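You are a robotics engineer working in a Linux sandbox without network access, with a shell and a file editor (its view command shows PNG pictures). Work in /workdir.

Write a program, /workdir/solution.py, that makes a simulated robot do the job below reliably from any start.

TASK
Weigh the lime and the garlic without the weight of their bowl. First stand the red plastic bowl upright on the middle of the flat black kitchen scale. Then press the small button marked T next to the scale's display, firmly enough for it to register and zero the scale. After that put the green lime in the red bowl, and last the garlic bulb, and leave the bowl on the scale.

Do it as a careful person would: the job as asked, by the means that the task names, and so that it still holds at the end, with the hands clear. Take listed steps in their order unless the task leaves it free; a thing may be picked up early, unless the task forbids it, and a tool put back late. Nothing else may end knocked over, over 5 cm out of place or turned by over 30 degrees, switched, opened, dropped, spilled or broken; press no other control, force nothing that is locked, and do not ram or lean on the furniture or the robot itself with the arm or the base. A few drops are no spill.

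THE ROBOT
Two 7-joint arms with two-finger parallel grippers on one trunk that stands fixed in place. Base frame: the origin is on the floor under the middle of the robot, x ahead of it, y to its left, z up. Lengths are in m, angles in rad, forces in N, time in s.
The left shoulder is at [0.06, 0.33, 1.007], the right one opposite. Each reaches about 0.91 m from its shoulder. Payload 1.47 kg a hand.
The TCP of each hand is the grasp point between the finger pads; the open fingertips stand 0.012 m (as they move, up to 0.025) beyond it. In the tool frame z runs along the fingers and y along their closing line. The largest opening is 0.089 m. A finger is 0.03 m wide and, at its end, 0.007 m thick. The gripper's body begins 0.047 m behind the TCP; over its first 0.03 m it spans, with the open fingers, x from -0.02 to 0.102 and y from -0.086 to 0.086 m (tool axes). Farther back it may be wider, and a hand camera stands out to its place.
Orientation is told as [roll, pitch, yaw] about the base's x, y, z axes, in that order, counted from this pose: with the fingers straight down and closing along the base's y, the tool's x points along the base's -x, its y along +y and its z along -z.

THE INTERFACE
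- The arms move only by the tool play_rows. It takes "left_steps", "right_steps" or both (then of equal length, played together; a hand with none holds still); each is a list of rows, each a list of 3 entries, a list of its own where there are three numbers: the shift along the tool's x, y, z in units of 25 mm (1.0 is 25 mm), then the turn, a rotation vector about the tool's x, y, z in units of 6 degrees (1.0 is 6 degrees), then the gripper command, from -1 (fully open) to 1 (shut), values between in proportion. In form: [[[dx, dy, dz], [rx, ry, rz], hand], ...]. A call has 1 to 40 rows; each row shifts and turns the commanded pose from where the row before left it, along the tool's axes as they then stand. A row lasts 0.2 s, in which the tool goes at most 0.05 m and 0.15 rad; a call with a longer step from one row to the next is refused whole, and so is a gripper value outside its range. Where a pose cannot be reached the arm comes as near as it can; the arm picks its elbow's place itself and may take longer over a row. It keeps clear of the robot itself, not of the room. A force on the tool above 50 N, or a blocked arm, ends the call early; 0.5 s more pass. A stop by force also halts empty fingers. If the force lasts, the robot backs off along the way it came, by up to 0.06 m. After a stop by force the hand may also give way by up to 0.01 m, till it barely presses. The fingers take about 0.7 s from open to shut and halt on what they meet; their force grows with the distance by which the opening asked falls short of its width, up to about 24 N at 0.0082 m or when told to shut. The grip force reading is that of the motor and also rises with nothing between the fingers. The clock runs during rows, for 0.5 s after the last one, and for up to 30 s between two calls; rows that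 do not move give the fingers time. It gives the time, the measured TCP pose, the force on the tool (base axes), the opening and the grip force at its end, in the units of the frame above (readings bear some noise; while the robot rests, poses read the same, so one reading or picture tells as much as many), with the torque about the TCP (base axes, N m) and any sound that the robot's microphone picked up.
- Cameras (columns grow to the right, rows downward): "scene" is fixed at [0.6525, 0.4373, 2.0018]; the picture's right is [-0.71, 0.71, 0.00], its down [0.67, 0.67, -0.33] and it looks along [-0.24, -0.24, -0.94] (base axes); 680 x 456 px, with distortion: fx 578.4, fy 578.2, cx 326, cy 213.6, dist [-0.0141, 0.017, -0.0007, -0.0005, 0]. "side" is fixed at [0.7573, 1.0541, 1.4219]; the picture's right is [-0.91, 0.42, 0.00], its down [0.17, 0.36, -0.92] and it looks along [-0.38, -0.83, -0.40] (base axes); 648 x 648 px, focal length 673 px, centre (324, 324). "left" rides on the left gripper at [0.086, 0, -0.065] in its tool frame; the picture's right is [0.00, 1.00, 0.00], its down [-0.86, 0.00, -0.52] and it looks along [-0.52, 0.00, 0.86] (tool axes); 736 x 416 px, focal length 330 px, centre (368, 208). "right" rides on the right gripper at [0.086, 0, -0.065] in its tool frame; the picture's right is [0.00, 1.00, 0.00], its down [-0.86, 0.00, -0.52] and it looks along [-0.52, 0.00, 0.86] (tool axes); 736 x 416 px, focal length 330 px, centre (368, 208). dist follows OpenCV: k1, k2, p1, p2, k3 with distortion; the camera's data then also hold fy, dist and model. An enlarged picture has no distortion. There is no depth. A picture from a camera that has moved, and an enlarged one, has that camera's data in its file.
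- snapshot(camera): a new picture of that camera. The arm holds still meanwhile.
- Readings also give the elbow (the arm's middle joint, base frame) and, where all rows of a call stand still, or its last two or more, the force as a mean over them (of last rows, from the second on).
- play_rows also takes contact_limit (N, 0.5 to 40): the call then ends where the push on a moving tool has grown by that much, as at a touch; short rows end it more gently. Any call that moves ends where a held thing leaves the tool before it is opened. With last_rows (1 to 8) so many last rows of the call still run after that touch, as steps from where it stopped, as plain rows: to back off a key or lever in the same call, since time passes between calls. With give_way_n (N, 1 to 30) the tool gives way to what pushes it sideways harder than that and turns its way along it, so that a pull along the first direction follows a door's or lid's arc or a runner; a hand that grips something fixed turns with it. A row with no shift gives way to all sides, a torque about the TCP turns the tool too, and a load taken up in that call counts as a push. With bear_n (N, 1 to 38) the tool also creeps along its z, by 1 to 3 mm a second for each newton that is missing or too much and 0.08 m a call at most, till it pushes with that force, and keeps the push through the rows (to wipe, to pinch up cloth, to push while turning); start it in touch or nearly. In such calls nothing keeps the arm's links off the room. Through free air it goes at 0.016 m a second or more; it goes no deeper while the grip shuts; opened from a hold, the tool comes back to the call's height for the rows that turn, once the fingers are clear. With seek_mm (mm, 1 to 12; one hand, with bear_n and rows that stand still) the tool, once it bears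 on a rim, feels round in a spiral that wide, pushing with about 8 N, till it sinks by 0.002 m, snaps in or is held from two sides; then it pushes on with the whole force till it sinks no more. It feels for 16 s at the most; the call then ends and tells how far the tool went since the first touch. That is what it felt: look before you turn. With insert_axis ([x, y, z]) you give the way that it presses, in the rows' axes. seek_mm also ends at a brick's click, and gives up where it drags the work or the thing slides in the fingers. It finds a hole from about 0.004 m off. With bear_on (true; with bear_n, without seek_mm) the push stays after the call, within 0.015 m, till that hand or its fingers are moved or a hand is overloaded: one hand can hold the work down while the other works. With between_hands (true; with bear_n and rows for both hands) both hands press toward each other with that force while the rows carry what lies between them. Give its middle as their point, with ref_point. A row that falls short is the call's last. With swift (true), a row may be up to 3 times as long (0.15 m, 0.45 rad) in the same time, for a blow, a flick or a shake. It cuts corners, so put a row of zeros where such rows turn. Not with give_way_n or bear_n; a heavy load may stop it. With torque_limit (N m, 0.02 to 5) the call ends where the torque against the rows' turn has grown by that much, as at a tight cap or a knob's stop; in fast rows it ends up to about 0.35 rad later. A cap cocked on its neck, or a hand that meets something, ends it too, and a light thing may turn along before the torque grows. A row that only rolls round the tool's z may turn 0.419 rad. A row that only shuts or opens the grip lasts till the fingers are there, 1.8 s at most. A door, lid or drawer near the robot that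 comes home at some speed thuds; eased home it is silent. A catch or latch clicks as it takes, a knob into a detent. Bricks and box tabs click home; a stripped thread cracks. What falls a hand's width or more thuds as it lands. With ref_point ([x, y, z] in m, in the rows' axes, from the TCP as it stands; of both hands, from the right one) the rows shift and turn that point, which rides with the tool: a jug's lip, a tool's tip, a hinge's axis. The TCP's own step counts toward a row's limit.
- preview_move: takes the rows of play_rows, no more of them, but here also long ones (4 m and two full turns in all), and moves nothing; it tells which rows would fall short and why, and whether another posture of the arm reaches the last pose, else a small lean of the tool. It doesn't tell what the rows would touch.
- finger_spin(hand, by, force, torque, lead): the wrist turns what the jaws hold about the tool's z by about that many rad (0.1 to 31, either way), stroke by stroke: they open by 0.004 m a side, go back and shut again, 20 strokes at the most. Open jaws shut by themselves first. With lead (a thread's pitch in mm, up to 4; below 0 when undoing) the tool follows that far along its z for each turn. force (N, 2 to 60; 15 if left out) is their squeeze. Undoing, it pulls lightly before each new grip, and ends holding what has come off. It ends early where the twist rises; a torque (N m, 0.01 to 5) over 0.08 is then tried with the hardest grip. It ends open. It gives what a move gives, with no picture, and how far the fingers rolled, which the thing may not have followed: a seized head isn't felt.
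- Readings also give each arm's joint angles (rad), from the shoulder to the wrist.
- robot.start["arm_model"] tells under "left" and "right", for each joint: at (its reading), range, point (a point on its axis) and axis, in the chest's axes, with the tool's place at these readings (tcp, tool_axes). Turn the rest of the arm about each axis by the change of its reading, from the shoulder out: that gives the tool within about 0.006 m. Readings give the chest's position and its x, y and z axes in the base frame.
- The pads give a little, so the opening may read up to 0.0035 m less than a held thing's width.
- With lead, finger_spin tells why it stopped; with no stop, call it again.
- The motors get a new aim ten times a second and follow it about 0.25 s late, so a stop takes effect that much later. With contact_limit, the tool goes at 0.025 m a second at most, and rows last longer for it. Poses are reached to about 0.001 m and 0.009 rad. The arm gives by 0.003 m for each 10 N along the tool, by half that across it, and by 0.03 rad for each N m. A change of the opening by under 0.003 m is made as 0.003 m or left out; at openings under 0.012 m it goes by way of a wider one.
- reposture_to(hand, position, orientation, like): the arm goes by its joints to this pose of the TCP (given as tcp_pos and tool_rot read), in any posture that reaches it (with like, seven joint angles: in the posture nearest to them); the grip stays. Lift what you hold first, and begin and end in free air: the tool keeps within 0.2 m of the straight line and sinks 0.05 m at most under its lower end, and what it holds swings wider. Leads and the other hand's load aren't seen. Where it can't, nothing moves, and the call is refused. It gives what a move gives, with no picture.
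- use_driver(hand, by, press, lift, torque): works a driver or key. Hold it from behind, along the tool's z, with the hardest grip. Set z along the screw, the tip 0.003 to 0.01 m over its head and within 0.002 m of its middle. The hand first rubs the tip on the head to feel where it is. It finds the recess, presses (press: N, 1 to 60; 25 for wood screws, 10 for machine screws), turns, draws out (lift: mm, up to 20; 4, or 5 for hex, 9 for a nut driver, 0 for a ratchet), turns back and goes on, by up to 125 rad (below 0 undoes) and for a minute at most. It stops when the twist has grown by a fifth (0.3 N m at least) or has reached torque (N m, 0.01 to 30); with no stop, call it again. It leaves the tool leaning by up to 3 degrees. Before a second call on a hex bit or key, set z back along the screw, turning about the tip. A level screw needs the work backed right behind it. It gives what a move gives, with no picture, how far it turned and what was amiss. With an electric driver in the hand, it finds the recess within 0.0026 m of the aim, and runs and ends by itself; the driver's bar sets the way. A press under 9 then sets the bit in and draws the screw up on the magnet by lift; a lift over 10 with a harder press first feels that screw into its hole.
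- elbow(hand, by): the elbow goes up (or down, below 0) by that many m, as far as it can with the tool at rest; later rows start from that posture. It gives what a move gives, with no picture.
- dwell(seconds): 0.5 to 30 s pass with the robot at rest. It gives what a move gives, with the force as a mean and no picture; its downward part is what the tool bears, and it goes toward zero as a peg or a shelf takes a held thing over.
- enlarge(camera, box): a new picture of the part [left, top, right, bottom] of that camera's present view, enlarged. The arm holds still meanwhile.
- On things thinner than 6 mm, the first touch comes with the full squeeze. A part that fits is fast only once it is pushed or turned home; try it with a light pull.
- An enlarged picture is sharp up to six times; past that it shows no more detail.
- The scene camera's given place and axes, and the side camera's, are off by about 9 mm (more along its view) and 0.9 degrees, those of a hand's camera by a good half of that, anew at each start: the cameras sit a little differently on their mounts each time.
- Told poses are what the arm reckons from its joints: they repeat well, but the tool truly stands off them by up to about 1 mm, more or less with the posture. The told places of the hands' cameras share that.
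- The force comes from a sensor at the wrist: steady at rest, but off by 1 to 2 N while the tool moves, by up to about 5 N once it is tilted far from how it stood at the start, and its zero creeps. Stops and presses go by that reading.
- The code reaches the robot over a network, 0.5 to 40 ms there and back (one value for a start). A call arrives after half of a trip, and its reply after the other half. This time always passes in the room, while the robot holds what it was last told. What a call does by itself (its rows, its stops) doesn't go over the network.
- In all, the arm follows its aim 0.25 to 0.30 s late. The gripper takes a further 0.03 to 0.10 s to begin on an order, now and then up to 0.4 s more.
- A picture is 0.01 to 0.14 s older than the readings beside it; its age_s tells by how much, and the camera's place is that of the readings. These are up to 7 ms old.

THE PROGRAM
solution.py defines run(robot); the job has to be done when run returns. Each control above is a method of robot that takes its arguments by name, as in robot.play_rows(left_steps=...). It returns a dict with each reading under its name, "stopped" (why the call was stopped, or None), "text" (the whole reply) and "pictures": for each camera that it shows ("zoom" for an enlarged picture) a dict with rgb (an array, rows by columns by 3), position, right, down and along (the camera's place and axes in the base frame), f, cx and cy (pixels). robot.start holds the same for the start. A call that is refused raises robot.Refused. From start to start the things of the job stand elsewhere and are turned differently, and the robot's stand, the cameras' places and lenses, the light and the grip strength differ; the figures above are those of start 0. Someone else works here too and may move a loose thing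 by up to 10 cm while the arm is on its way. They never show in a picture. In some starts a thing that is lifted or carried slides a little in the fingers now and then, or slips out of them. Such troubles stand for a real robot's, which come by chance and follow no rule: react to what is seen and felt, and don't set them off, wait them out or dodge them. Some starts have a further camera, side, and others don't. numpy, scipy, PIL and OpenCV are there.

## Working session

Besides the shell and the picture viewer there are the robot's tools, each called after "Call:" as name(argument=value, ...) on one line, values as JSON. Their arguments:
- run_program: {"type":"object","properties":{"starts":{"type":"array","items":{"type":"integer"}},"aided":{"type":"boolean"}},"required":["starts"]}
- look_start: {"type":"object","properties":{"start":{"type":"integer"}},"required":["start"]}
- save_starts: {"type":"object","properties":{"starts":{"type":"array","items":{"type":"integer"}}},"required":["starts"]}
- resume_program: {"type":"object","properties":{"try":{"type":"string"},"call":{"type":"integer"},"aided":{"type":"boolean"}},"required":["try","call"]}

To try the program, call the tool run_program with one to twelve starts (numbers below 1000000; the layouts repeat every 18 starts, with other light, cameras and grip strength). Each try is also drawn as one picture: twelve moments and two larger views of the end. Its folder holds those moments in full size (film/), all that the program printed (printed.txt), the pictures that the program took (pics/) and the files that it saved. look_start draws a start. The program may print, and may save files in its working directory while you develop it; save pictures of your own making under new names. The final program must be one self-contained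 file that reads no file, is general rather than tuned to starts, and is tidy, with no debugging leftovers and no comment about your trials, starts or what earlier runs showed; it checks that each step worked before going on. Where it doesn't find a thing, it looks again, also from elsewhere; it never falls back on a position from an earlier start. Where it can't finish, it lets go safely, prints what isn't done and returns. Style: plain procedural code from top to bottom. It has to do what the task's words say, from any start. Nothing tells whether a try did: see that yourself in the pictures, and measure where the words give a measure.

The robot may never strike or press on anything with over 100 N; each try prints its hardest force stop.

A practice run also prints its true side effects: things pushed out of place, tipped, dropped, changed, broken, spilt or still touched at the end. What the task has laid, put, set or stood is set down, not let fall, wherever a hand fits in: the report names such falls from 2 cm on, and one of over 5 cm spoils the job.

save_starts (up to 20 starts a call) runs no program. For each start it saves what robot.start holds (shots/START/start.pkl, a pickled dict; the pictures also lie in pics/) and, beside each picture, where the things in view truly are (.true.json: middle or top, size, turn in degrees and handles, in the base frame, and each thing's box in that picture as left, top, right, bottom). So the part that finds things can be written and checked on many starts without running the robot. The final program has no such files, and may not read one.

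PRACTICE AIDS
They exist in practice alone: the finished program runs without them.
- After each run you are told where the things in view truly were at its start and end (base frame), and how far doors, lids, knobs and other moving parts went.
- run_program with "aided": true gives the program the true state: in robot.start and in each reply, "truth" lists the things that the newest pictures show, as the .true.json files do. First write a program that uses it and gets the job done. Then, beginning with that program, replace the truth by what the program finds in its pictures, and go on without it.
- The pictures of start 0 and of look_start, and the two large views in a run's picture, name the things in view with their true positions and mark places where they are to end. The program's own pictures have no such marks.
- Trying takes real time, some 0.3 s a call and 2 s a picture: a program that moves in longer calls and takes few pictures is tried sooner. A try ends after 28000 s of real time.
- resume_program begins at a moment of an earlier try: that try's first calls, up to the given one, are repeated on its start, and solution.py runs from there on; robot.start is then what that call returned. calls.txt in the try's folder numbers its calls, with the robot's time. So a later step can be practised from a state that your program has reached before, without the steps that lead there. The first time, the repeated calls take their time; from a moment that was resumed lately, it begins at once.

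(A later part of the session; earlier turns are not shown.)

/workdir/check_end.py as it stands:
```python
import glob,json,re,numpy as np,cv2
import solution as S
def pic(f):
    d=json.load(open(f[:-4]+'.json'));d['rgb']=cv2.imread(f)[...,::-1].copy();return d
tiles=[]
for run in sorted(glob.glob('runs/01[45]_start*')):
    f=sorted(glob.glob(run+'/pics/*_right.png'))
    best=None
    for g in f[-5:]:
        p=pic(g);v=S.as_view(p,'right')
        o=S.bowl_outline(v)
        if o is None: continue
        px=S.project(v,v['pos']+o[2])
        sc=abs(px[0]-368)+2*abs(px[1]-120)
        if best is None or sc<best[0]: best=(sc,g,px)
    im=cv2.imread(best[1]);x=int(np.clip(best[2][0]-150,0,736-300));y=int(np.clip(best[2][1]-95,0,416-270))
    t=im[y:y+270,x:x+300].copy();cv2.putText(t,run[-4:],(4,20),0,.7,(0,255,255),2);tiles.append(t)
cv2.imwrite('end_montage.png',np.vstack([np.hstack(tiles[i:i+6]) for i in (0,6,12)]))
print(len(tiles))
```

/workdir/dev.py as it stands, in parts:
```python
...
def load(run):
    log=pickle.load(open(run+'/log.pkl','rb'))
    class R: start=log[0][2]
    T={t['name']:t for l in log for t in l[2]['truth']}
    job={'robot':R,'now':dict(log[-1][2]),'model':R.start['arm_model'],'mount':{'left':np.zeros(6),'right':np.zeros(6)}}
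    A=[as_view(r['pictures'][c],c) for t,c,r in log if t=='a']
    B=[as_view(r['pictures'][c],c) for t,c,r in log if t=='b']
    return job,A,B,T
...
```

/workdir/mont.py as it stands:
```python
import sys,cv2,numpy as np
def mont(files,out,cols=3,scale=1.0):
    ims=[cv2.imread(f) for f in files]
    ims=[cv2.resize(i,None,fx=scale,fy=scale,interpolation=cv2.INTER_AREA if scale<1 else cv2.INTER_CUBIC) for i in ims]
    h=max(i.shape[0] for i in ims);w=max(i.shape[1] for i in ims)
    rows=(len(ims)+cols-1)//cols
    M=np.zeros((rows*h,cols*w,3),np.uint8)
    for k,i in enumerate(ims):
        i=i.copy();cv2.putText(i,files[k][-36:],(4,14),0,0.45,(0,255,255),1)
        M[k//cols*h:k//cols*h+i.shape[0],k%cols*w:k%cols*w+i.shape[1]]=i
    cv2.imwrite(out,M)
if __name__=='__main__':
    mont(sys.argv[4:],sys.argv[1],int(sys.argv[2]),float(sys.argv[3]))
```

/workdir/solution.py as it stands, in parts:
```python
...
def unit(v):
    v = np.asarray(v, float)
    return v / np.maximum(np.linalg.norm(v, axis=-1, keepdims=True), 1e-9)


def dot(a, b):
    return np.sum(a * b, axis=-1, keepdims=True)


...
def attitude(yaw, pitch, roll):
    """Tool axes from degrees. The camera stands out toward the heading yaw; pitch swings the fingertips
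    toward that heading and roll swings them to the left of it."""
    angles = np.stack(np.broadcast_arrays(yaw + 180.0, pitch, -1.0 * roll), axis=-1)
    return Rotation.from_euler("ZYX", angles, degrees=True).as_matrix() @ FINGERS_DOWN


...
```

Call:
run_program(starts=[4023,4024,4025,4026,4027,4028,4029,4030,4031], aided=false)

```text
start 4023: the program ran to its end; ended at 212 s after 160 calls; force stops 0; side effects: none; picture: runs/027_start4023/film.png
truly, at the start (base frame, m): plastic bowl middle [0.565, 0.395, 0.93], turned 180.0 degrees; kitchen scale pan top [0.648, -0.23, 0.918], turned -90.0 degrees; kitchen scale tare button middle [0.544, -0.285, 0.919], slid to -0.0 (shut 0.0, open 0.002); lime middle [0.609, 0.065, 0.921], turned 16.0 degrees; garlic bulb middle [0.606, -0.078, 0.918], turned 161.0 degrees; tongs middle [0.54, 0.016, 0.915], turned 90.0 degrees; kitchen scale middle [0.63, -0.23, 0.909], turned -90.0 degrees
truly, at the end (base frame, m): plastic bowl middle [0.648, -0.228, 0.948], turned 128.0 degrees; kitchen scale pan top [0.648, -0.23, 0.918], turned -90.0 degrees; kitchen scale tare button middle [0.544, -0.285, 0.919], slid to -0.0 (shut 0.0, open 0.002); lime middle [0.632, -0.205, 0.946], turned -40.0 degrees; garlic bulb middle [0.667, -0.234, 0.943], turned 142.0 degrees; rice measuring cup middle [0.58, 0.53, 0.933], turned 90.0 degrees; cream jug middle [0.58, 0.23, 0.945], turned 90.0 degrees; empty drink can middle [0.34, -0.7, 1.101], turned -180.0 degrees; clay filter tap middle [0.715, -0.54, 1.088], turned to 0.0 degrees (shut 0.0, open 60.0); kitchen scale middle [0.63, -0.23, 0.909], turned -90.0 degrees; rice cooker heat dial middle [0.713, 0.4, 0.952], turned to 210.0 degrees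 (shut 210.0, open 0.0); empty drink can middle [0.255, -0.7, 1.101], turned -140.0 degrees; plastic beaker middle [0.69, -0.54, 0.958], turned 90.0 degrees; bread slice middle [0.581, 0.667, 0.917]; empty drink can middle [0.17, -0.7, 1.101], turned -100.0 degrees; rice cooker lid middle [0.843, 0.4, 1.115], turned -90.0 degrees
truly, parts that move: kitchen scale tare button slides from 0 (shut) to 2 (open) mm: -0 at the start, -0 to 2 on the way, -0 at the end; mixer beater turns from 0 (shut) to 360 (open) degrees: -0 at the start, -0 to -0 on the way, -0 at the end; rice cooker heat dial turns from 210 (shut) to 0 (open) degrees: 210 at the start, 210 to 210 on the way, 210 at the end; clay filter tap turns from 0 (shut) to 60 (open) degrees: 0 at the start, 0 to 0 on the way, 0 at the end; mixer head turns from 0 (shut) to 55 (open) degrees: 55 at the start, 55 to 55 on the way, 55 at the end; torch switch turns from -10 (shut) to 10 (open) degrees: -10 at the start, -10 to -10 on the way, -10 at the end; toaster browning dial turns from 0 (shut) to 250 (open) degrees: 100 at the start, 100 to 100 on the way, 100 at the end; counter top drawer slides from 0 (shut) to 360 (open) mm: 0 at the start, 0 to 0 on the way, 0 at the end
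The lime and the garlic are in the bowl on the zeroed scale, which shows 110 g.

start 4024: the program ran to its end; ended at 217 s after 162 calls; force stops 0; side effects: none; picture: runs/027_start4024/film.png
truly, at the start (base frame, m): plastic bowl middle [0.609, 0.331, 0.93], turned 8.0 degrees; kitchen scale pan top [0.698, -0.28, 0.918], turned -90.0 degrees; kitchen scale tare button middle [0.594, -0.335, 0.919], slid to -0.0 (shut 0.0, open 0.002); lime middle [0.678, 0.053, 0.921], turned 85.0 degrees; garlic bulb middle [0.731, -0.151, 0.918], turned -176.0 degrees; tongs middle [0.59, -0.034, 0.915], turned 90.0 degrees; cream jug middle [0.63, 0.18, 0.945], turned 90.0 degrees; mixer beater middle [0.79, 0.03, 1.17], turned to -0.0 degrees (shut 0.0, open 360.0); kitchen scale middle [0.68, -0.28, 0.909], turned -90.0 degrees
truly, at the end (base frame, m): plastic bowl middle [0.692, -0.271, 0.948], turned -35.0 degrees; kitchen scale pan top [0.698, -0.28, 0.918], turned -90.0 degrees; kitchen scale tare button middle [0.594, -0.335, 0.919], slid to -0.0 (shut 0.0, open 0.002); lime middle [0.704, -0.246, 0.946], turned 16.0 degrees; garlic bulb middle [0.698, -0.288, 0.943], turned 131.0 degrees; rice measuring cup middle [0.63, 0.48, 0.933], turned 90.0 degrees; kitchen scale middle [0.68, -0.28, 0.909], turned -90.0 degrees; cream jug middle [0.63, 0.18, 0.945], turned 90.0 degrees; rice cooker heat dial middle [0.763, 0.35, 0.952], turned to 210.0 degrees (shut 210.0, open 0.0); bread slice middle [0.631, 0.617, 0.917]; clay filter tap middle [0.765, -0.59, 1.088], turned to 0.0 degrees (shut 0.0, open 60.0); empty drink can middle [0.39, -0.75, 1.101], turned -180.0 degrees; plastic beaker middle [0.74, -0.59, 0.958], turned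 90.0 degrees; bread board middle [0.63, 0.675, 0.905], turned 92.0 degrees; toaster browning dial middle [0.741, 0.61, 0.938], turned to 100.0 degrees (shut 0.0, open 250.0); empty drink can middle [0.305, -0.75, 1.101], turned -140.0 degrees
truly, parts that move: kitchen scale tare button slides from 0 (shut) to 2 (open) mm: -0 at the start, -0 to 2 on the way, -0 at the end; mixer beater turns from 0 (shut) to 360 (open) degrees: -0 at the start, -0 to -0 on the way, -0 at the end; rice cooker heat dial turns from 210 (shut) to 0 (open) degrees: 210 at the start, 210 to 210 on the way, 210 at the end; clay filter tap turns from 0 (shut) to 60 (open) degrees: 0 at the start, 0 to 0 on the way, 0 at the end; toaster browning dial turns from 0 (shut) to 250 (open) degrees: 100 at the start, 100 to 100 on the way, 100 at the end; mixer head turns from 0 (shut) to 55 (open) degrees: 55 at the start, 55 to 55 on the way, 55 at the end; torch switch turns from -10 (shut) to 10 (open) degrees: -10 at the start, -10 to -10 on the way, -10 at the end; toaster cancel button slides from 0 (shut) to 2 (open) mm: -0 at the start, -0 to -0 on the way, -0 at the end
The lime and the garlic are in the bowl on the zeroed scale, which shows 110 g.

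start 4025: the program ran to its end; ended at 211 s after 158 calls; force stops 0; side effects: none; picture: runs/027_start4025/film.png
truly, at the start (base frame, m): plastic bowl middle [0.559, 0.378, 0.93], turned 79.0 degrees; kitchen scale pan top [0.648, -0.23, 0.918], turned -90.0 degrees; kitchen scale tare button middle [0.544, -0.285, 0.919], slid to -0.0 (shut 0.0, open 0.002); lime middle [0.628, 0.102, 0.921], turned 85.0 degrees; garlic bulb middle [0.608, -0.019, 0.918], turned 155.0 degrees; tongs middle [0.54, 0.016, 0.915], turned 90.0 degrees; cream jug middle [0.58, 0.23, 0.945], turned 90.0 degrees; kitchen scale middle [0.63, -0.23, 0.909], turned -90.0 degrees; mixer beater middle [0.74, 0.08, 1.17], turned to -0.0 degrees (shut 0.0, open 360.0)
truly, at the end (base frame, m): plastic bowl middle [0.646, -0.228, 0.948], turned 28.0 degrees; kitchen scale pan top [0.648, -0.23, 0.918], turned -90.0 degrees; kitchen scale tare button middle [0.544, -0.285, 0.919], slid to -0.0 (shut 0.0, open 0.002); lime middle [0.632, -0.199, 0.947], turned 21.0 degrees; garlic bulb middle [0.658, -0.239, 0.943], turned 128.0 degrees; rice measuring cup middle [0.58, 0.53, 0.933], turned 90.0 degrees; cream jug middle [0.58, 0.23, 0.945], turned 90.0 degrees; empty drink can middle [0.34, -0.7, 1.101], turned -180.0 degrees; clay filter tap middle [0.715, -0.54, 1.088], turned to 0.0 degrees (shut 0.0, open 60.0); kitchen scale middle [0.63, -0.23, 0.909], turned -90.0 degrees; rice cooker heat dial middle [0.713, 0.4, 0.952], turned to 210.0 degrees (shut 210.0, open 0.0); empty drink can middle [0.255, -0.7, 1.101], turned -140.0 degrees; plastic beaker middle [0.69, -0.54, 0.958], turned 90.0 degrees; bread slice middle [0.581, 0.667, 0.917]; empty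 drink can middle [0.17, -0.7, 1.101], turned -100.0 degrees; rice cooker lid middle [0.843, 0.4, 1.115], turned -90.0 degrees
truly, parts that move: kitchen scale tare button slides from 0 (shut) to 2 (open) mm: -0 at the start, -0 to 2 on the way, -0 at the end; mixer beater turns from 0 (shut) to 360 (open) degrees: -0 at the start, -0 to -0 on the way, -0 at the end; rice cooker heat dial turns from 210 (shut) to 0 (open) degrees: 210 at the start, 210 to 210 on the way, 210 at the end; clay filter tap turns from 0 (shut) to 60 (open) degrees: 0 at the start, 0 to 0 on the way, 0 at the end; mixer head turns from 0 (shut) to 55 (open) degrees: 55 at the start, 55 to 55 on the way, 55 at the end; torch switch turns from -10 (shut) to 10 (open) degrees: -10 at the start, -10 to -10 on the way, -10 at the end; toaster browning dial turns from 0 (shut) to 250 (open) degrees: 100 at the start, 100 to 100 on the way, 100 at the end; toaster lever slides from 0 (shut) to 76 (open) mm: -0 at the start, -0 to -0 on the way, -0 at the end
The lime and the garlic are in the bowl on the zeroed scale, which shows 110 g.

start 4026: the program ran to its end; ended at 210 s after 158 calls; force stops 0; side effects: none; picture: runs/027_start4026/film.png
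truly, at the start (base frame, m): plastic bowl middle [0.65, 0.38, 0.93], turned 90.0 degrees; kitchen scale pan top [0.698, -0.23, 0.918], turned -90.0 degrees; kitchen scale tare button middle [0.594, -0.285, 0.919], slid to -0.0 (shut 0.0, open 0.002); lime middle [0.703, -0.07, 0.921], turned 93.0 degrees; garlic bulb middle [0.669, 0.011, 0.918], turned 70.0 degrees; cream jug middle [0.63, 0.23, 0.945], turned 90.0 degrees; tongs middle [0.59, 0.016, 0.915], turned 90.0 degrees; mixer beater middle [0.79, 0.08, 1.17], turned to -0.0 degrees (shut 0.0, open 360.0)
truly, at the end (base frame, m): plastic bowl middle [0.695, -0.225, 0.948], turned 45.0 degrees; kitchen scale pan top [0.698, -0.23, 0.918], turned -90.0 degrees; kitchen scale tare button middle [0.594, -0.285, 0.919], slid to -0.0 (shut 0.0, open 0.002); lime middle [0.723, -0.218, 0.946], turned 10.0 degrees; garlic bulb middle [0.68, -0.229, 0.943], turned -62.0 degrees; rice measuring cup middle [0.63, 0.53, 0.933], turned 90.0 degrees; cream jug middle [0.63, 0.23, 0.945], turned 90.0 degrees; empty drink can middle [0.39, -0.7, 1.101], turned -180.0 degrees; clay filter tap middle [0.765, -0.54, 1.088], turned to 0.0 degrees (shut 0.0, open 60.0); kitchen scale middle [0.68, -0.23, 0.909], turned -90.0 degrees; rice cooker heat dial middle [0.763, 0.4, 0.952], turned to 210.0 degrees (shut 210.0, open 0.0); empty drink can middle [0.305, -0.7, 1.101], turned -140.0 degrees; plastic beaker middle [0.74, -0.54, 0.958], turned 90.0 degrees; bread slice middle [0.631, 0.667, 0.917]; empty drink can middle [0.22, -0.7, 1.101], turned -100.0 degrees; rice cooker lid middle [0.893, 0.4, 1.115], turned -90.0 degrees
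truly, parts that move: kitchen scale tare button slides from 0 (shut) to 2 (open) mm: -0 at the start, -0 to 2 on the way, -0 at the end; mixer beater turns from 0 (shut) to 360 (open) degrees: -0 at the start, -0 to -0 on the way, -0 at the end; clay filter tap turns from 0 (shut) to 60 (open) degrees: 0 at the start, 0 to 0 on the way, 0 at the end; rice cooker heat dial turns from 210 (shut) to 0 (open) degrees: 210 at the start, 210 to 210 on the way, 210 at the end; toaster browning dial turns from 0 (shut) to 250 (open) degrees: 100 at the start, 100 to 100 on the way, 100 at the end; mixer head turns from 0 (shut) to 55 (open) degrees: 55 at the start, 55 to 55 on the way, 55 at the end; torch switch turns from -10 (shut) to 10 (open) degrees: -10 at the start, -10 to -10 on the way, -10 at the end; toaster cancel button slides from 0 (shut) to 2 (open) mm: -0 at the start, -0 to -0 on the way, -0 at the end
The lime and the garlic are in the bowl on the zeroed scale, which shows 110 g.

start 4027: the program ran to its end; ended at 270 s after 205 calls; force stops 0; side effects: none; picture: runs/027_start4027/film.png
truly, at the start (base frame, m): plastic bowl middle [0.6, 0.38, 0.93], turned 90.0 degrees; kitchen scale pan top [0.648, -0.23, 0.918], turned -90.0 degrees; kitchen scale tare button middle [0.544, -0.285, 0.919], slid to -0.0 (shut 0.0, open 0.002); lime middle [0.615, 0.125, 0.921], turned 3.0 degrees; garlic bulb middle [0.62, -0.032, 0.918], turned 24.0 degrees; tongs middle [0.54, 0.016, 0.915], turned 90.0 degrees; cream jug middle [0.58, 0.23, 0.945], turned 90.0 degrees; kitchen scale middle [0.63, -0.23, 0.909], turned -90.0 degrees; mixer beater middle [0.74, 0.08, 1.17], turned to -0.0 degrees (shut 0.0, open 360.0)
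truly, at the end (base frame, m): plastic bowl middle [0.65, -0.23, 0.948], turned 41.0 degrees; kitchen scale pan top [0.648, -0.23, 0.918], turned -90.0 degrees; kitchen scale tare button middle [0.544, -0.285, 0.919], slid to -0.0 (shut 0.0, open 0.002); lime middle [0.659, -0.205, 0.946], turned -116.0 degrees; garlic bulb middle [0.648, -0.247, 0.943], turned 129.0 degrees; rice measuring cup middle [0.58, 0.53, 0.933], turned 90.0 degrees; cream jug middle [0.58, 0.23, 0.945], turned 90.0 degrees; empty drink can middle [0.34, -0.7, 1.101], turned -180.0 degrees; clay filter tap middle [0.715, -0.54, 1.088], turned to 0.0 degrees (shut 0.0, open 60.0); kitchen scale middle [0.63, -0.23, 0.909], turned -90.0 degrees; rice cooker heat dial middle [0.713, 0.4, 0.952], turned to 210.0 degrees (shut 210.0, open 0.0); empty drink can middle [0.255, -0.7, 1.101], turned -140.0 degrees; plastic beaker middle [0.69, -0.54, 0.958], turned 90.0 degrees; bread slice middle [0.581, 0.667, 0.917]; empty drink can middle [0.17, -0.7, 1.101], turned -100.0 degrees; rice cooker lid middle [0.843, 0.4, 1.115], turned -90.0 degrees
truly, parts that move: kitchen scale tare button slides from 0 (shut) to 2 (open) mm: -0 at the start, -0 to 2 on the way, -0 at the end; mixer beater turns from 0 (shut) to 360 (open) degrees: -0 at the start, -0 to -0 on the way, -0 at the end; rice cooker heat dial turns from 210 (shut) to 0 (open) degrees: 210 at the start, 210 to 210 on the way, 210 at the end; clay filter tap turns from 0 (shut) to 60 (open) degrees: 0 at the start, 0 to 0 on the way, 0 at the end; mixer head turns from 0 (shut) to 55 (open) degrees: 55 at the start, 55 to 55 on the way, 55 at the end; torch switch turns from -10 (shut) to 10 (open) degrees: -10 at the start, -10 to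 -10 on the way, -10 at the end; toaster browning dial turns from 0 (shut) to 250 (open) degrees: 100 at the start, 100 to 100 on the way, 100 at the end; toaster lever slides from 0 (shut) to 76 (open) mm: -0 at the start, -0 to -0 on the way, -0 at the end
The lime and the garlic are in the bowl on the zeroed scale, which shows 110 g.

start 4028: the program ran to its end; ended at 209 s after 158 calls; force stops 0; side effects: none; picture: runs/027_start4028/film.png
truly, at the start (base frame, m): plastic bowl middle [0.55, 0.43, 0.93], turned 90.0 degrees; kitchen scale pan top [0.598, -0.18, 0.918], turned -90.0 degrees; kitchen scale tare button middle [0.494, -0.235, 0.919], slid to -0.0 (shut 0.0, open 0.002); lime middle [0.553, 0.057, 0.921], turned 19.0 degrees; garlic bulb middle [0.61, -0.048, 0.918], turned 73.0 degrees; tongs middle [0.49, 0.066, 0.915], turned 90.0 degrees; cream jug middle [0.53, 0.28, 0.945], turned 90.0 degrees; kitchen scale middle [0.58, -0.18, 0.909], turned -90.0 degrees; mixer beater middle [0.69, 0.13, 1.17], turned to -0.0 degrees (shut 0.0, open 360.0)
truly, at the end (base frame, m): plastic bowl middle [0.598, -0.181, 0.948], turned 36.0 degrees; kitchen scale pan top [0.598, -0.18, 0.918], turned -90.0 degrees; kitchen scale tare button middle [0.494, -0.235, 0.919], slid to -0.0 (shut 0.0, open 0.002); lime middle [0.585, -0.158, 0.946], turned -29.0 degrees; garlic bulb middle [0.608, -0.198, 0.943], turned 89.0 degrees; empty drink can middle [0.29, -0.65, 1.101], turned -180.0 degrees; cream jug middle [0.53, 0.28, 0.945], turned 90.0 degrees; empty drink can middle [0.205, -0.65, 1.101], turned -140.0 degrees; clay filter tap middle [0.665, -0.49, 1.088], turned to 0.0 degrees (shut 0.0, open 60.0); rice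 measuring cup middle [0.53, 0.58, 0.933], turned 90.0 degrees; plastic beaker middle [0.64, -0.49, 0.958], turned 90.0 degrees; rice cooker heat dial middle [0.663, 0.45, 0.952], turned to 210.0 degrees (shut 210.0, open 0.0); empty drink can middle [0.12, -0.65, 1.101], turned -100.0 degrees; kitchen scale middle [0.58, -0.18, 0.909], turned -90.0 degrees; mixer beater middle [0.69, 0.13, 1.17], turned to -0.0 degrees (shut 0.0, open 360.0); rice cooker lid middle [0.793, 0.45, 1.115], turned -90.0 degrees
truly, parts that move: kitchen scale tare button slides from 0 (shut) to 2 (open) mm: -0 at the start, -0 to 2 on the way, -0 at the end; mixer beater turns from 0 (shut) to 360 (open) degrees: -0 at the start, -0 to -0 on the way, -0 at the end; clay filter tap turns from 0 (shut) to 60 (open) degrees: 0 at the start, 0 to 0 on the way, 0 at the end; rice cooker heat dial turns from 210 (shut) to 0 (open) degrees: 210 at the start, 210 to 210 on the way, 210 at the end; mixer head turns from 0 (shut) to 55 (open) degrees: 55 at the start, 55 to 55 on the way, 55 at the end; torch switch turns from -10 (shut) to 10 (open) degrees: -10 at the start, -10 to -10 on the way, -10 at the end; toaster browning dial turns from 0 (shut) to 250 (open) degrees: 100 at the start, 100 to 100 on the way, 100 at the end; counter top drawer slides from 0 (shut) to 360 (open) mm: 0 at the start, 0 to 0 on the way, 0 at the end
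The lime and the garlic are in the bowl on the zeroed scale, which shows 110 g.

start 4029: the program ran to its end; ended at 234 s after 181 calls; force stops 0; side effects: none; picture: runs/027_start4029/film.png
truly, at the start (base frame, m): plastic bowl middle [0.589, 0.373, 0.93], turned -179.0 degrees; kitchen scale pan top [0.648, -0.23, 0.918], turned -90.0 degrees; kitchen scale tare button middle [0.544, -0.285, 0.919], slid to -0.0 (shut 0.0, open 0.002); lime middle [0.628, 0.102, 0.921], turned 85.0 degrees; garlic bulb middle [0.694, -0.098, 0.918], turned -157.0 degrees; tongs middle [0.54, 0.016, 0.915], turned 90.0 degrees; cream jug middle [0.58, 0.23, 0.945], turned 90.0 degrees; mixer beater middle [0.74, 0.08, 1.17], turned to -0.0 degrees (shut 0.0, open 360.0); kitchen scale middle [0.63, -0.23, 0.909], turned -90.0 degrees
truly, at the end (base frame, m): plastic bowl middle [0.647, -0.23, 0.948], turned 126.0 degrees; kitchen scale pan top [0.648, -0.23, 0.918], turned -90.0 degrees; kitchen scale tare button middle [0.544, -0.285, 0.919], slid to -0.0 (shut 0.0, open 0.002); lime middle [0.627, -0.215, 0.946], turned 78.0 degrees; garlic bulb middle [0.669, -0.234, 0.943], turned 80.0 degrees; rice measuring cup middle [0.58, 0.53, 0.933], turned 90.0 degrees; cream jug middle [0.58, 0.23, 0.945], turned 90.0 degrees; empty drink can middle [0.34, -0.7, 1.101], turned -180.0 degrees; clay filter tap middle [0.715, -0.54, 1.088], turned to 0.0 degrees (shut 0.0, open 60.0); kitchen scale middle [0.63, -0.23, 0.909], turned -90.0 degrees; rice cooker heat dial middle [0.713, 0.4, 0.952], turned to 210.0 degrees (shut 210.0, open 0.0); empty drink can middle [0.255, -0.7, 1.101], turned -140.0 degrees; plastic beaker middle [0.69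, -0.54, 0.958], turned 90.0 degrees; bread slice middle [0.581, 0.667, 0.917]; empty drink can middle [0.17, -0.7, 1.101], turned -100.0 degrees; rice cooker lid middle [0.843, 0.4, 1.115], turned -90.0 degrees
truly, parts that move: kitchen scale tare button slides from 0 (shut) to 2 (open) mm: -0 at the start, -0 to 2 on the way, -0 at the end; mixer beater turns from 0 (shut) to 360 (open) degrees: -0 at the start, -0 to -0 on the way, -0 at the end; rice cooker heat dial turns from 210 (shut) to 0 (open) degrees: 210 at the start, 210 to 210 on the way, 210 at the end; clay filter tap turns from 0 (shut) to 60 (open) degrees: 0 at the start, 0 to 0 on the way, 0 at the end; mixer head turns from 0 (shut) to 55 (open) degrees: 55 at the start, 55 to 55 on the way, 55 at the end; torch switch turns from -10 (shut) to 10 (open) degrees: -10 at the start, -10 to -10 on the way, -10 at the end; toaster browning dial turns from 0 (shut) to 250 (open) degrees: 100 at the start, 100 to 100 on the way, 100 at the end; counter top drawer slides from 0 (shut) to 360 (open) mm: 0 at the start, 0 to 0 on the way, 0 at the end
The lime and the garlic are in the bowl on the zeroed scale, which shows 110 g.

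start 4030: the program ran to its end; ended at 210 s after 158 calls; force stops 0; side effects: none; picture: runs/027_start4030/film.png
truly, at the start (base frame, m): plastic bowl middle [0.621, 0.429, 0.93], turned -8.0 degrees; kitchen scale pan top [0.648, -0.18, 0.918], turned -90.0 degrees; kitchen scale tare button middle [0.544, -0.235, 0.919], slid to -0.0 (shut 0.0, open 0.002); lime middle [0.604, 0.086, 0.922], turned -72.0 degrees; garlic bulb middle [0.692, -0.038, 0.918], turned 36.0 degrees; rice measuring cup middle [0.58, 0.58, 0.933], turned 90.0 degrees; bread slice middle [0.581, 0.717, 0.917]; bread board middle [0.58, 0.775, 0.905], turned 92.0 degrees; bread slice middle [0.581, 0.832, 0.917]
truly, at the end (base frame, m): plastic bowl middle [0.648, -0.179, 0.948], turned -59.0 degrees; kitchen scale pan top [0.648, -0.18, 0.918], turned -90.0 degrees; kitchen scale tare button middle [0.544, -0.235, 0.919], slid to -0.0 (shut 0.0, open 0.002); lime middle [0.62, -0.174, 0.946], turned -88.0 degrees; garlic bulb middle [0.669, -0.178, 0.943], turned -68.0 degrees; empty drink can middle [0.34, -0.65, 1.101], turned -180.0 degrees; cream jug middle [0.58, 0.28, 0.945], turned 90.0 degrees; clay filter tap middle [0.715, -0.49, 1.088], turned to 0.0 degrees (shut 0.0, open 60.0); rice measuring cup middle [0.58, 0.58, 0.933], turned 90.0 degrees; plastic beaker middle [0.69, -0.49, 0.958], turned 90.0 degrees; rice cooker heat dial middle [0.713, 0.45, 0.952], turned to 210.0 degrees (shut 210.0, open 0.0); kitchen scale middle [0.63, -0.18, 0.909], turned -90.0 degrees; mixer beater middle [0.74, 0.13, 1.17], turned to -0.0 degrees (shut 0.0, open 360.0); rice cooker lid middle [0.843, 0.45, 1.115], turned -90.0 degrees; bread slice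 middle [0.581, 0.717, 0.917]; tongs middle [0.539, 0.066, 0.915], turned 90.0 degrees
truly, parts that move: kitchen scale tare button slides from 0 (shut) to 2 (open) mm: -0 at the start, -0 to 2 on the way, -0 at the end; mixer beater turns from 0 (shut) to 360 (open) degrees: -0 at the start, -0 to -0 on the way, -0 at the end; clay filter tap turns from 0 (shut) to 60 (open) degrees: 0 at the start, 0 to 0 on the way, 0 at the end; rice cooker heat dial turns from 210 (shut) to 0 (open) degrees: 210 at the start, 210 to 210 on the way, 210 at the end; mixer head turns from 0 (shut) to 55 (open) degrees: 55 at the start, 55 to 55 on the way, 55 at the end; torch switch turns from -10 (shut) to 10 (open) degrees: -10 at the start, -10 to -10 on the way, -10 at the end; toaster browning dial turns from 0 (shut) to 250 (open) degrees: 100 at the start, 100 to 100 on the way, 100 at the end; toaster lever slides from 0 (shut) to 76 (open) mm: -0 at the start, -0 to -0 on the way, -0 at the end
The lime and the garlic are in the bowl on the zeroed scale, which shows 110 g.

start 4031: the program ran to its end; ended at 207 s after 160 calls; force stops 0; side effects: none; picture: runs/027_start4031/film.png
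truly, at the start (base frame, m): plastic bowl middle [0.521, 0.426, 0.93], turned -101.0 degrees; kitchen scale pan top [0.598, -0.18, 0.918], turned -90.0 degrees; kitchen scale tare button middle [0.494, -0.235, 0.919], slid to -0.0 (shut 0.0, open 0.002); lime middle [0.559, 0.095, 0.921], turned -44.0 degrees; garlic bulb middle [0.594, -0.026, 0.918], turned 163.0 degrees; cream jug middle [0.53, 0.28, 0.945], turned 90.0 degrees; tongs middle [0.49, 0.066, 0.915], turned 90.0 degrees; mixer beater middle [0.69, 0.13, 1.17], turned to -0.0 degrees (shut 0.0, open 360.0); kitchen scale middle [0.58, -0.18, 0.909], turned -90.0 degrees
truly, at the end (base frame, m): plastic bowl middle [0.596, -0.181, 0.948], turned -159.0 degrees; kitchen scale pan top [0.598, -0.18, 0.918], turned -90.0 degrees; kitchen scale tare button middle [0.494, -0.235, 0.919], slid to -0.0 (shut 0.0, open 0.002); lime middle [0.584, -0.158, 0.946], turned -94.0 degrees; garlic bulb middle [0.6, -0.202, 0.943], turned 177.0 degrees; empty drink can middle [0.29, -0.65, 1.101], turned -180.0 degrees; cream jug middle [0.53, 0.28, 0.945], turned 90.0 degrees; clay filter tap middle [0.665, -0.49, 1.088], turned to 0.0 degrees (shut 0.0, open 60.0); empty drink can middle [0.205, -0.65, 1.101], turned -140.0 degrees; rice measuring cup middle [0.53, 0.58, 0.933], turned 90.0 degrees; plastic beaker middle [0.64, -0.49, 0.958], turned 90.0 degrees; rice cooker heat dial middle [0.663, 0.45, 0.952], turned to 210.0 degrees (shut 210.0, open 0.0); kitchen scale middle [0.58, -0.18, 0.909], turned -90.0 degrees; empty drink can middle [0.12, -0.65, 1.101], turned -100.0 degrees; mixer beater middle [0.69, 0.13, 1.17], turned to -0.0 degrees (shut 0.0, open 360.0); rice cooker lid middle [0.793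, 0.45, 1.115], turned -90.0 degrees
truly, parts that move: kitchen scale tare button slides from 0 (shut) to 2 (open) mm: -0 at the start, -0 to 2 on the way, -0 at the end; mixer beater turns from 0 (shut) to 360 (open) degrees: -0 at the start, -0 to -0 on the way, -0 at the end; clay filter tap turns from 0 (shut) to 60 (open) degrees: 0 at the start, 0 to 0 on the way, 0 at the end; rice cooker heat dial turns from 210 (shut) to 0 (open) degrees: 210 at the start, 210 to 210 on the way, 210 at the end; mixer head turns from 0 (shut) to 55 (open) degrees: 55 at the start, 55 to 55 on the way, 55 at the end; torch switch turns from -10 (shut) to 10 (open) degrees: -10 at the start, -10 to -10 on the way, -10 at the end; toaster browning dial turns from 0 (shut) to 250 (open) degrees: 100 at the start, 100 to 100 on the way, 100 at the end; toaster lever slides from 0 (shut) to 76 (open) mm: -0 at the start, -0 to -0 on the way, -0 at the end
The lime and the garlic are in the bowl on the zeroed scale, which shows 110 g.
```

```bash
cd /workdir && sed -i "s/01\[45\]_start/02[67]_start/" check_end.py && python3 check_end.py && python3 check_all.py 'runs/02[67]_*'; cmp solution.py solution_final_v2.py && echo same
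```

```text
18
18
same
```

View /workdir/end_montage.png

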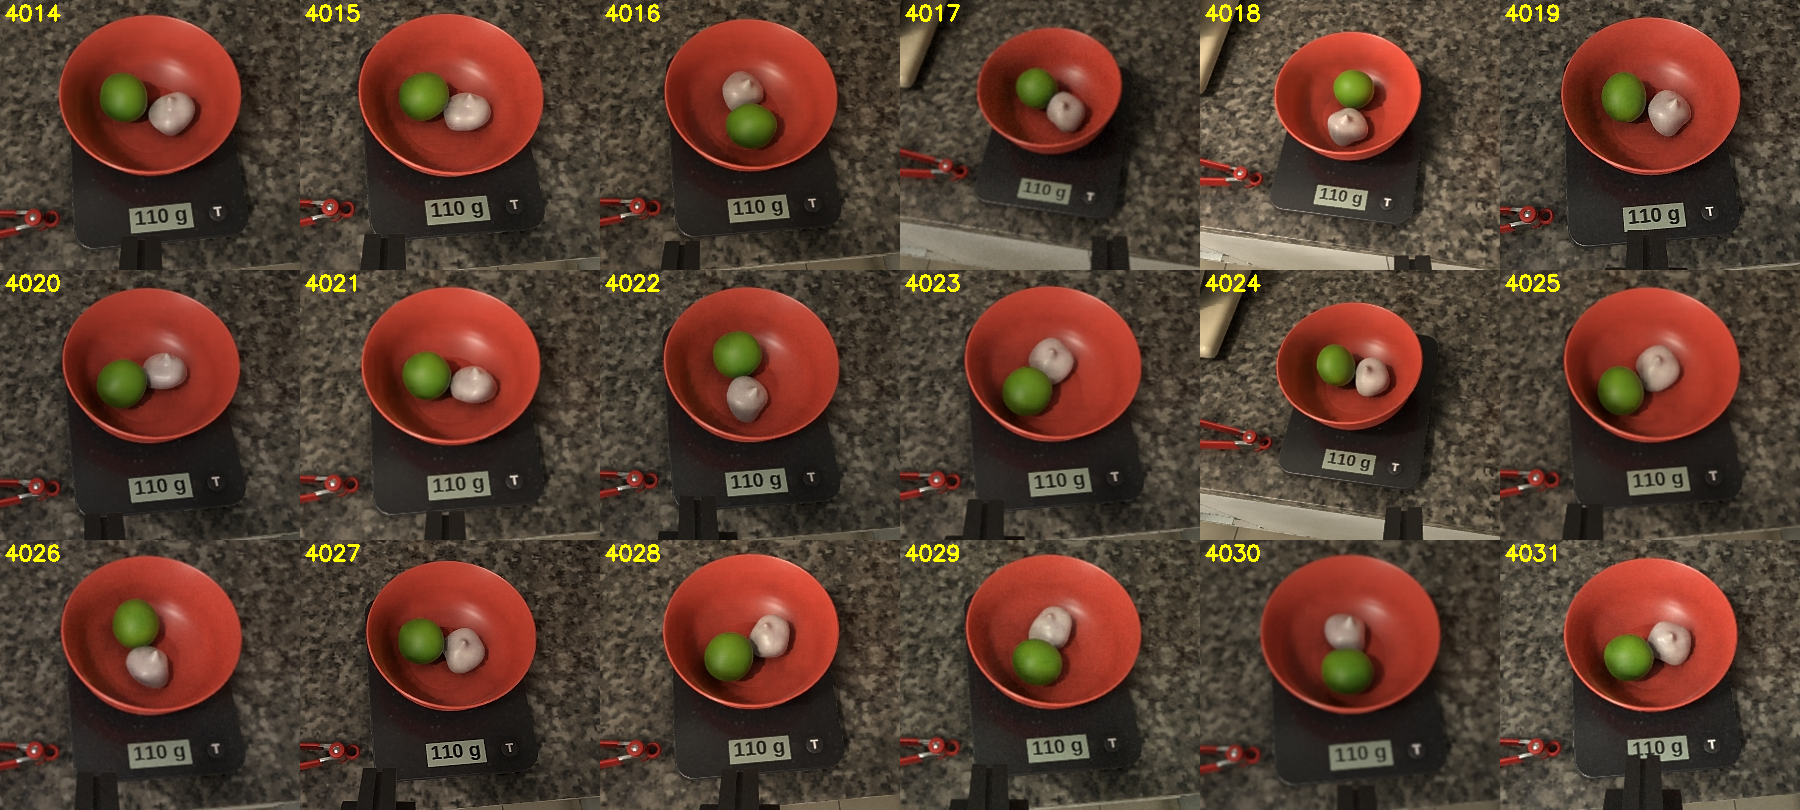

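View /workdir/m.png

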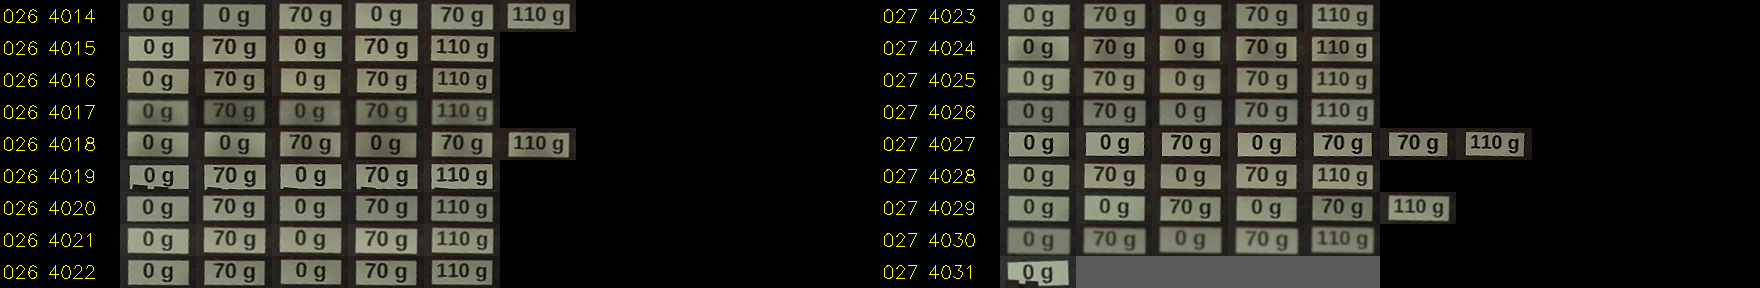

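```bash
cd /workdir && python3 - <<'EOF'
import glob,json,numpy as np,cv2
import solution as S
from mont import mont
def st(run,hand,att,y):
    want=S.attitude(*att)@np.array([-0.52,0,0.86]);out=[]
    for g in sorted(glob.glob(run+'/pics/*_%s.png'%hand)):
        d=json.load(open(g[:-4]+'.json'))
        if np.dot(S.unit(d['along']),S.unit(want))>=0.998 and abs(d['position'][1]-y)<=0.03: out.append(g)
    return out
fs=[]
for r in ('026_start4014','026_start4018','027_start4027','027_start4029'):
    fs+=st('runs/'+r,'left',(15,30,0),0.31)[:2]
    print(r,[l.split()[-1] for l in open('runs/'+r+'/calls.txt')][26:31])
fs+=st('runs/027_start4027','right',(-5,48,0),-0.16)[4:6]
print([l.split()[0]+l.split()[-1] for l in open('runs/027_start4027/calls.txt')][143:158])
fs+=st('runs/027_start4031','right',(8,50,0),-0.37)[-5::4]
mont(fs,'m.png',4,0.6)
EOF
```

```text
026_start4014 ['play_rows', 'snapshot', 'play_rows', 'reposture_to', 'reposture_to']
026_start4018 ['play_rows', 'snapshot', 'play_rows', 'reposture_to', 'reposture_to']
027_start4027 ['play_rows', 'snapshot', 'play_rows', 'reposture_to', 'reposture_to']
027_start4029 ['play_rows', 'snapshot', 'play_rows', 'reposture_to', 'reposture_to']
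['144reposture_to', '145snapshot', '146snapshot', '147play_rows', '148dwell', '149snapshot', '150play_rows', '151reposture_to', '152reposture_to', '153snapshot', '154snapshot', '155play_rows', '156snapshot', '157snapshot', '158play_rows']
```

View /workdir/m.png

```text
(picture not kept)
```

```bash
cd /workdir && cmp solution.py runs/027_start4031/solution.py && cmp solution.py runs/026_start4014/solution.py && echo "solution.py is the file that was tried"; grep -n "^import\|^from" solution.py; grep -c "open(\|pickle\|truth" solution.py
```

```text
solution.py is the file that was tried
6:import itertools
8:import cv2
9:import numpy as np
10:from scipy import ndimage
11:from scipy.optimize import least_squares
12:from scipy.spatial.transform import Rotation
0
```

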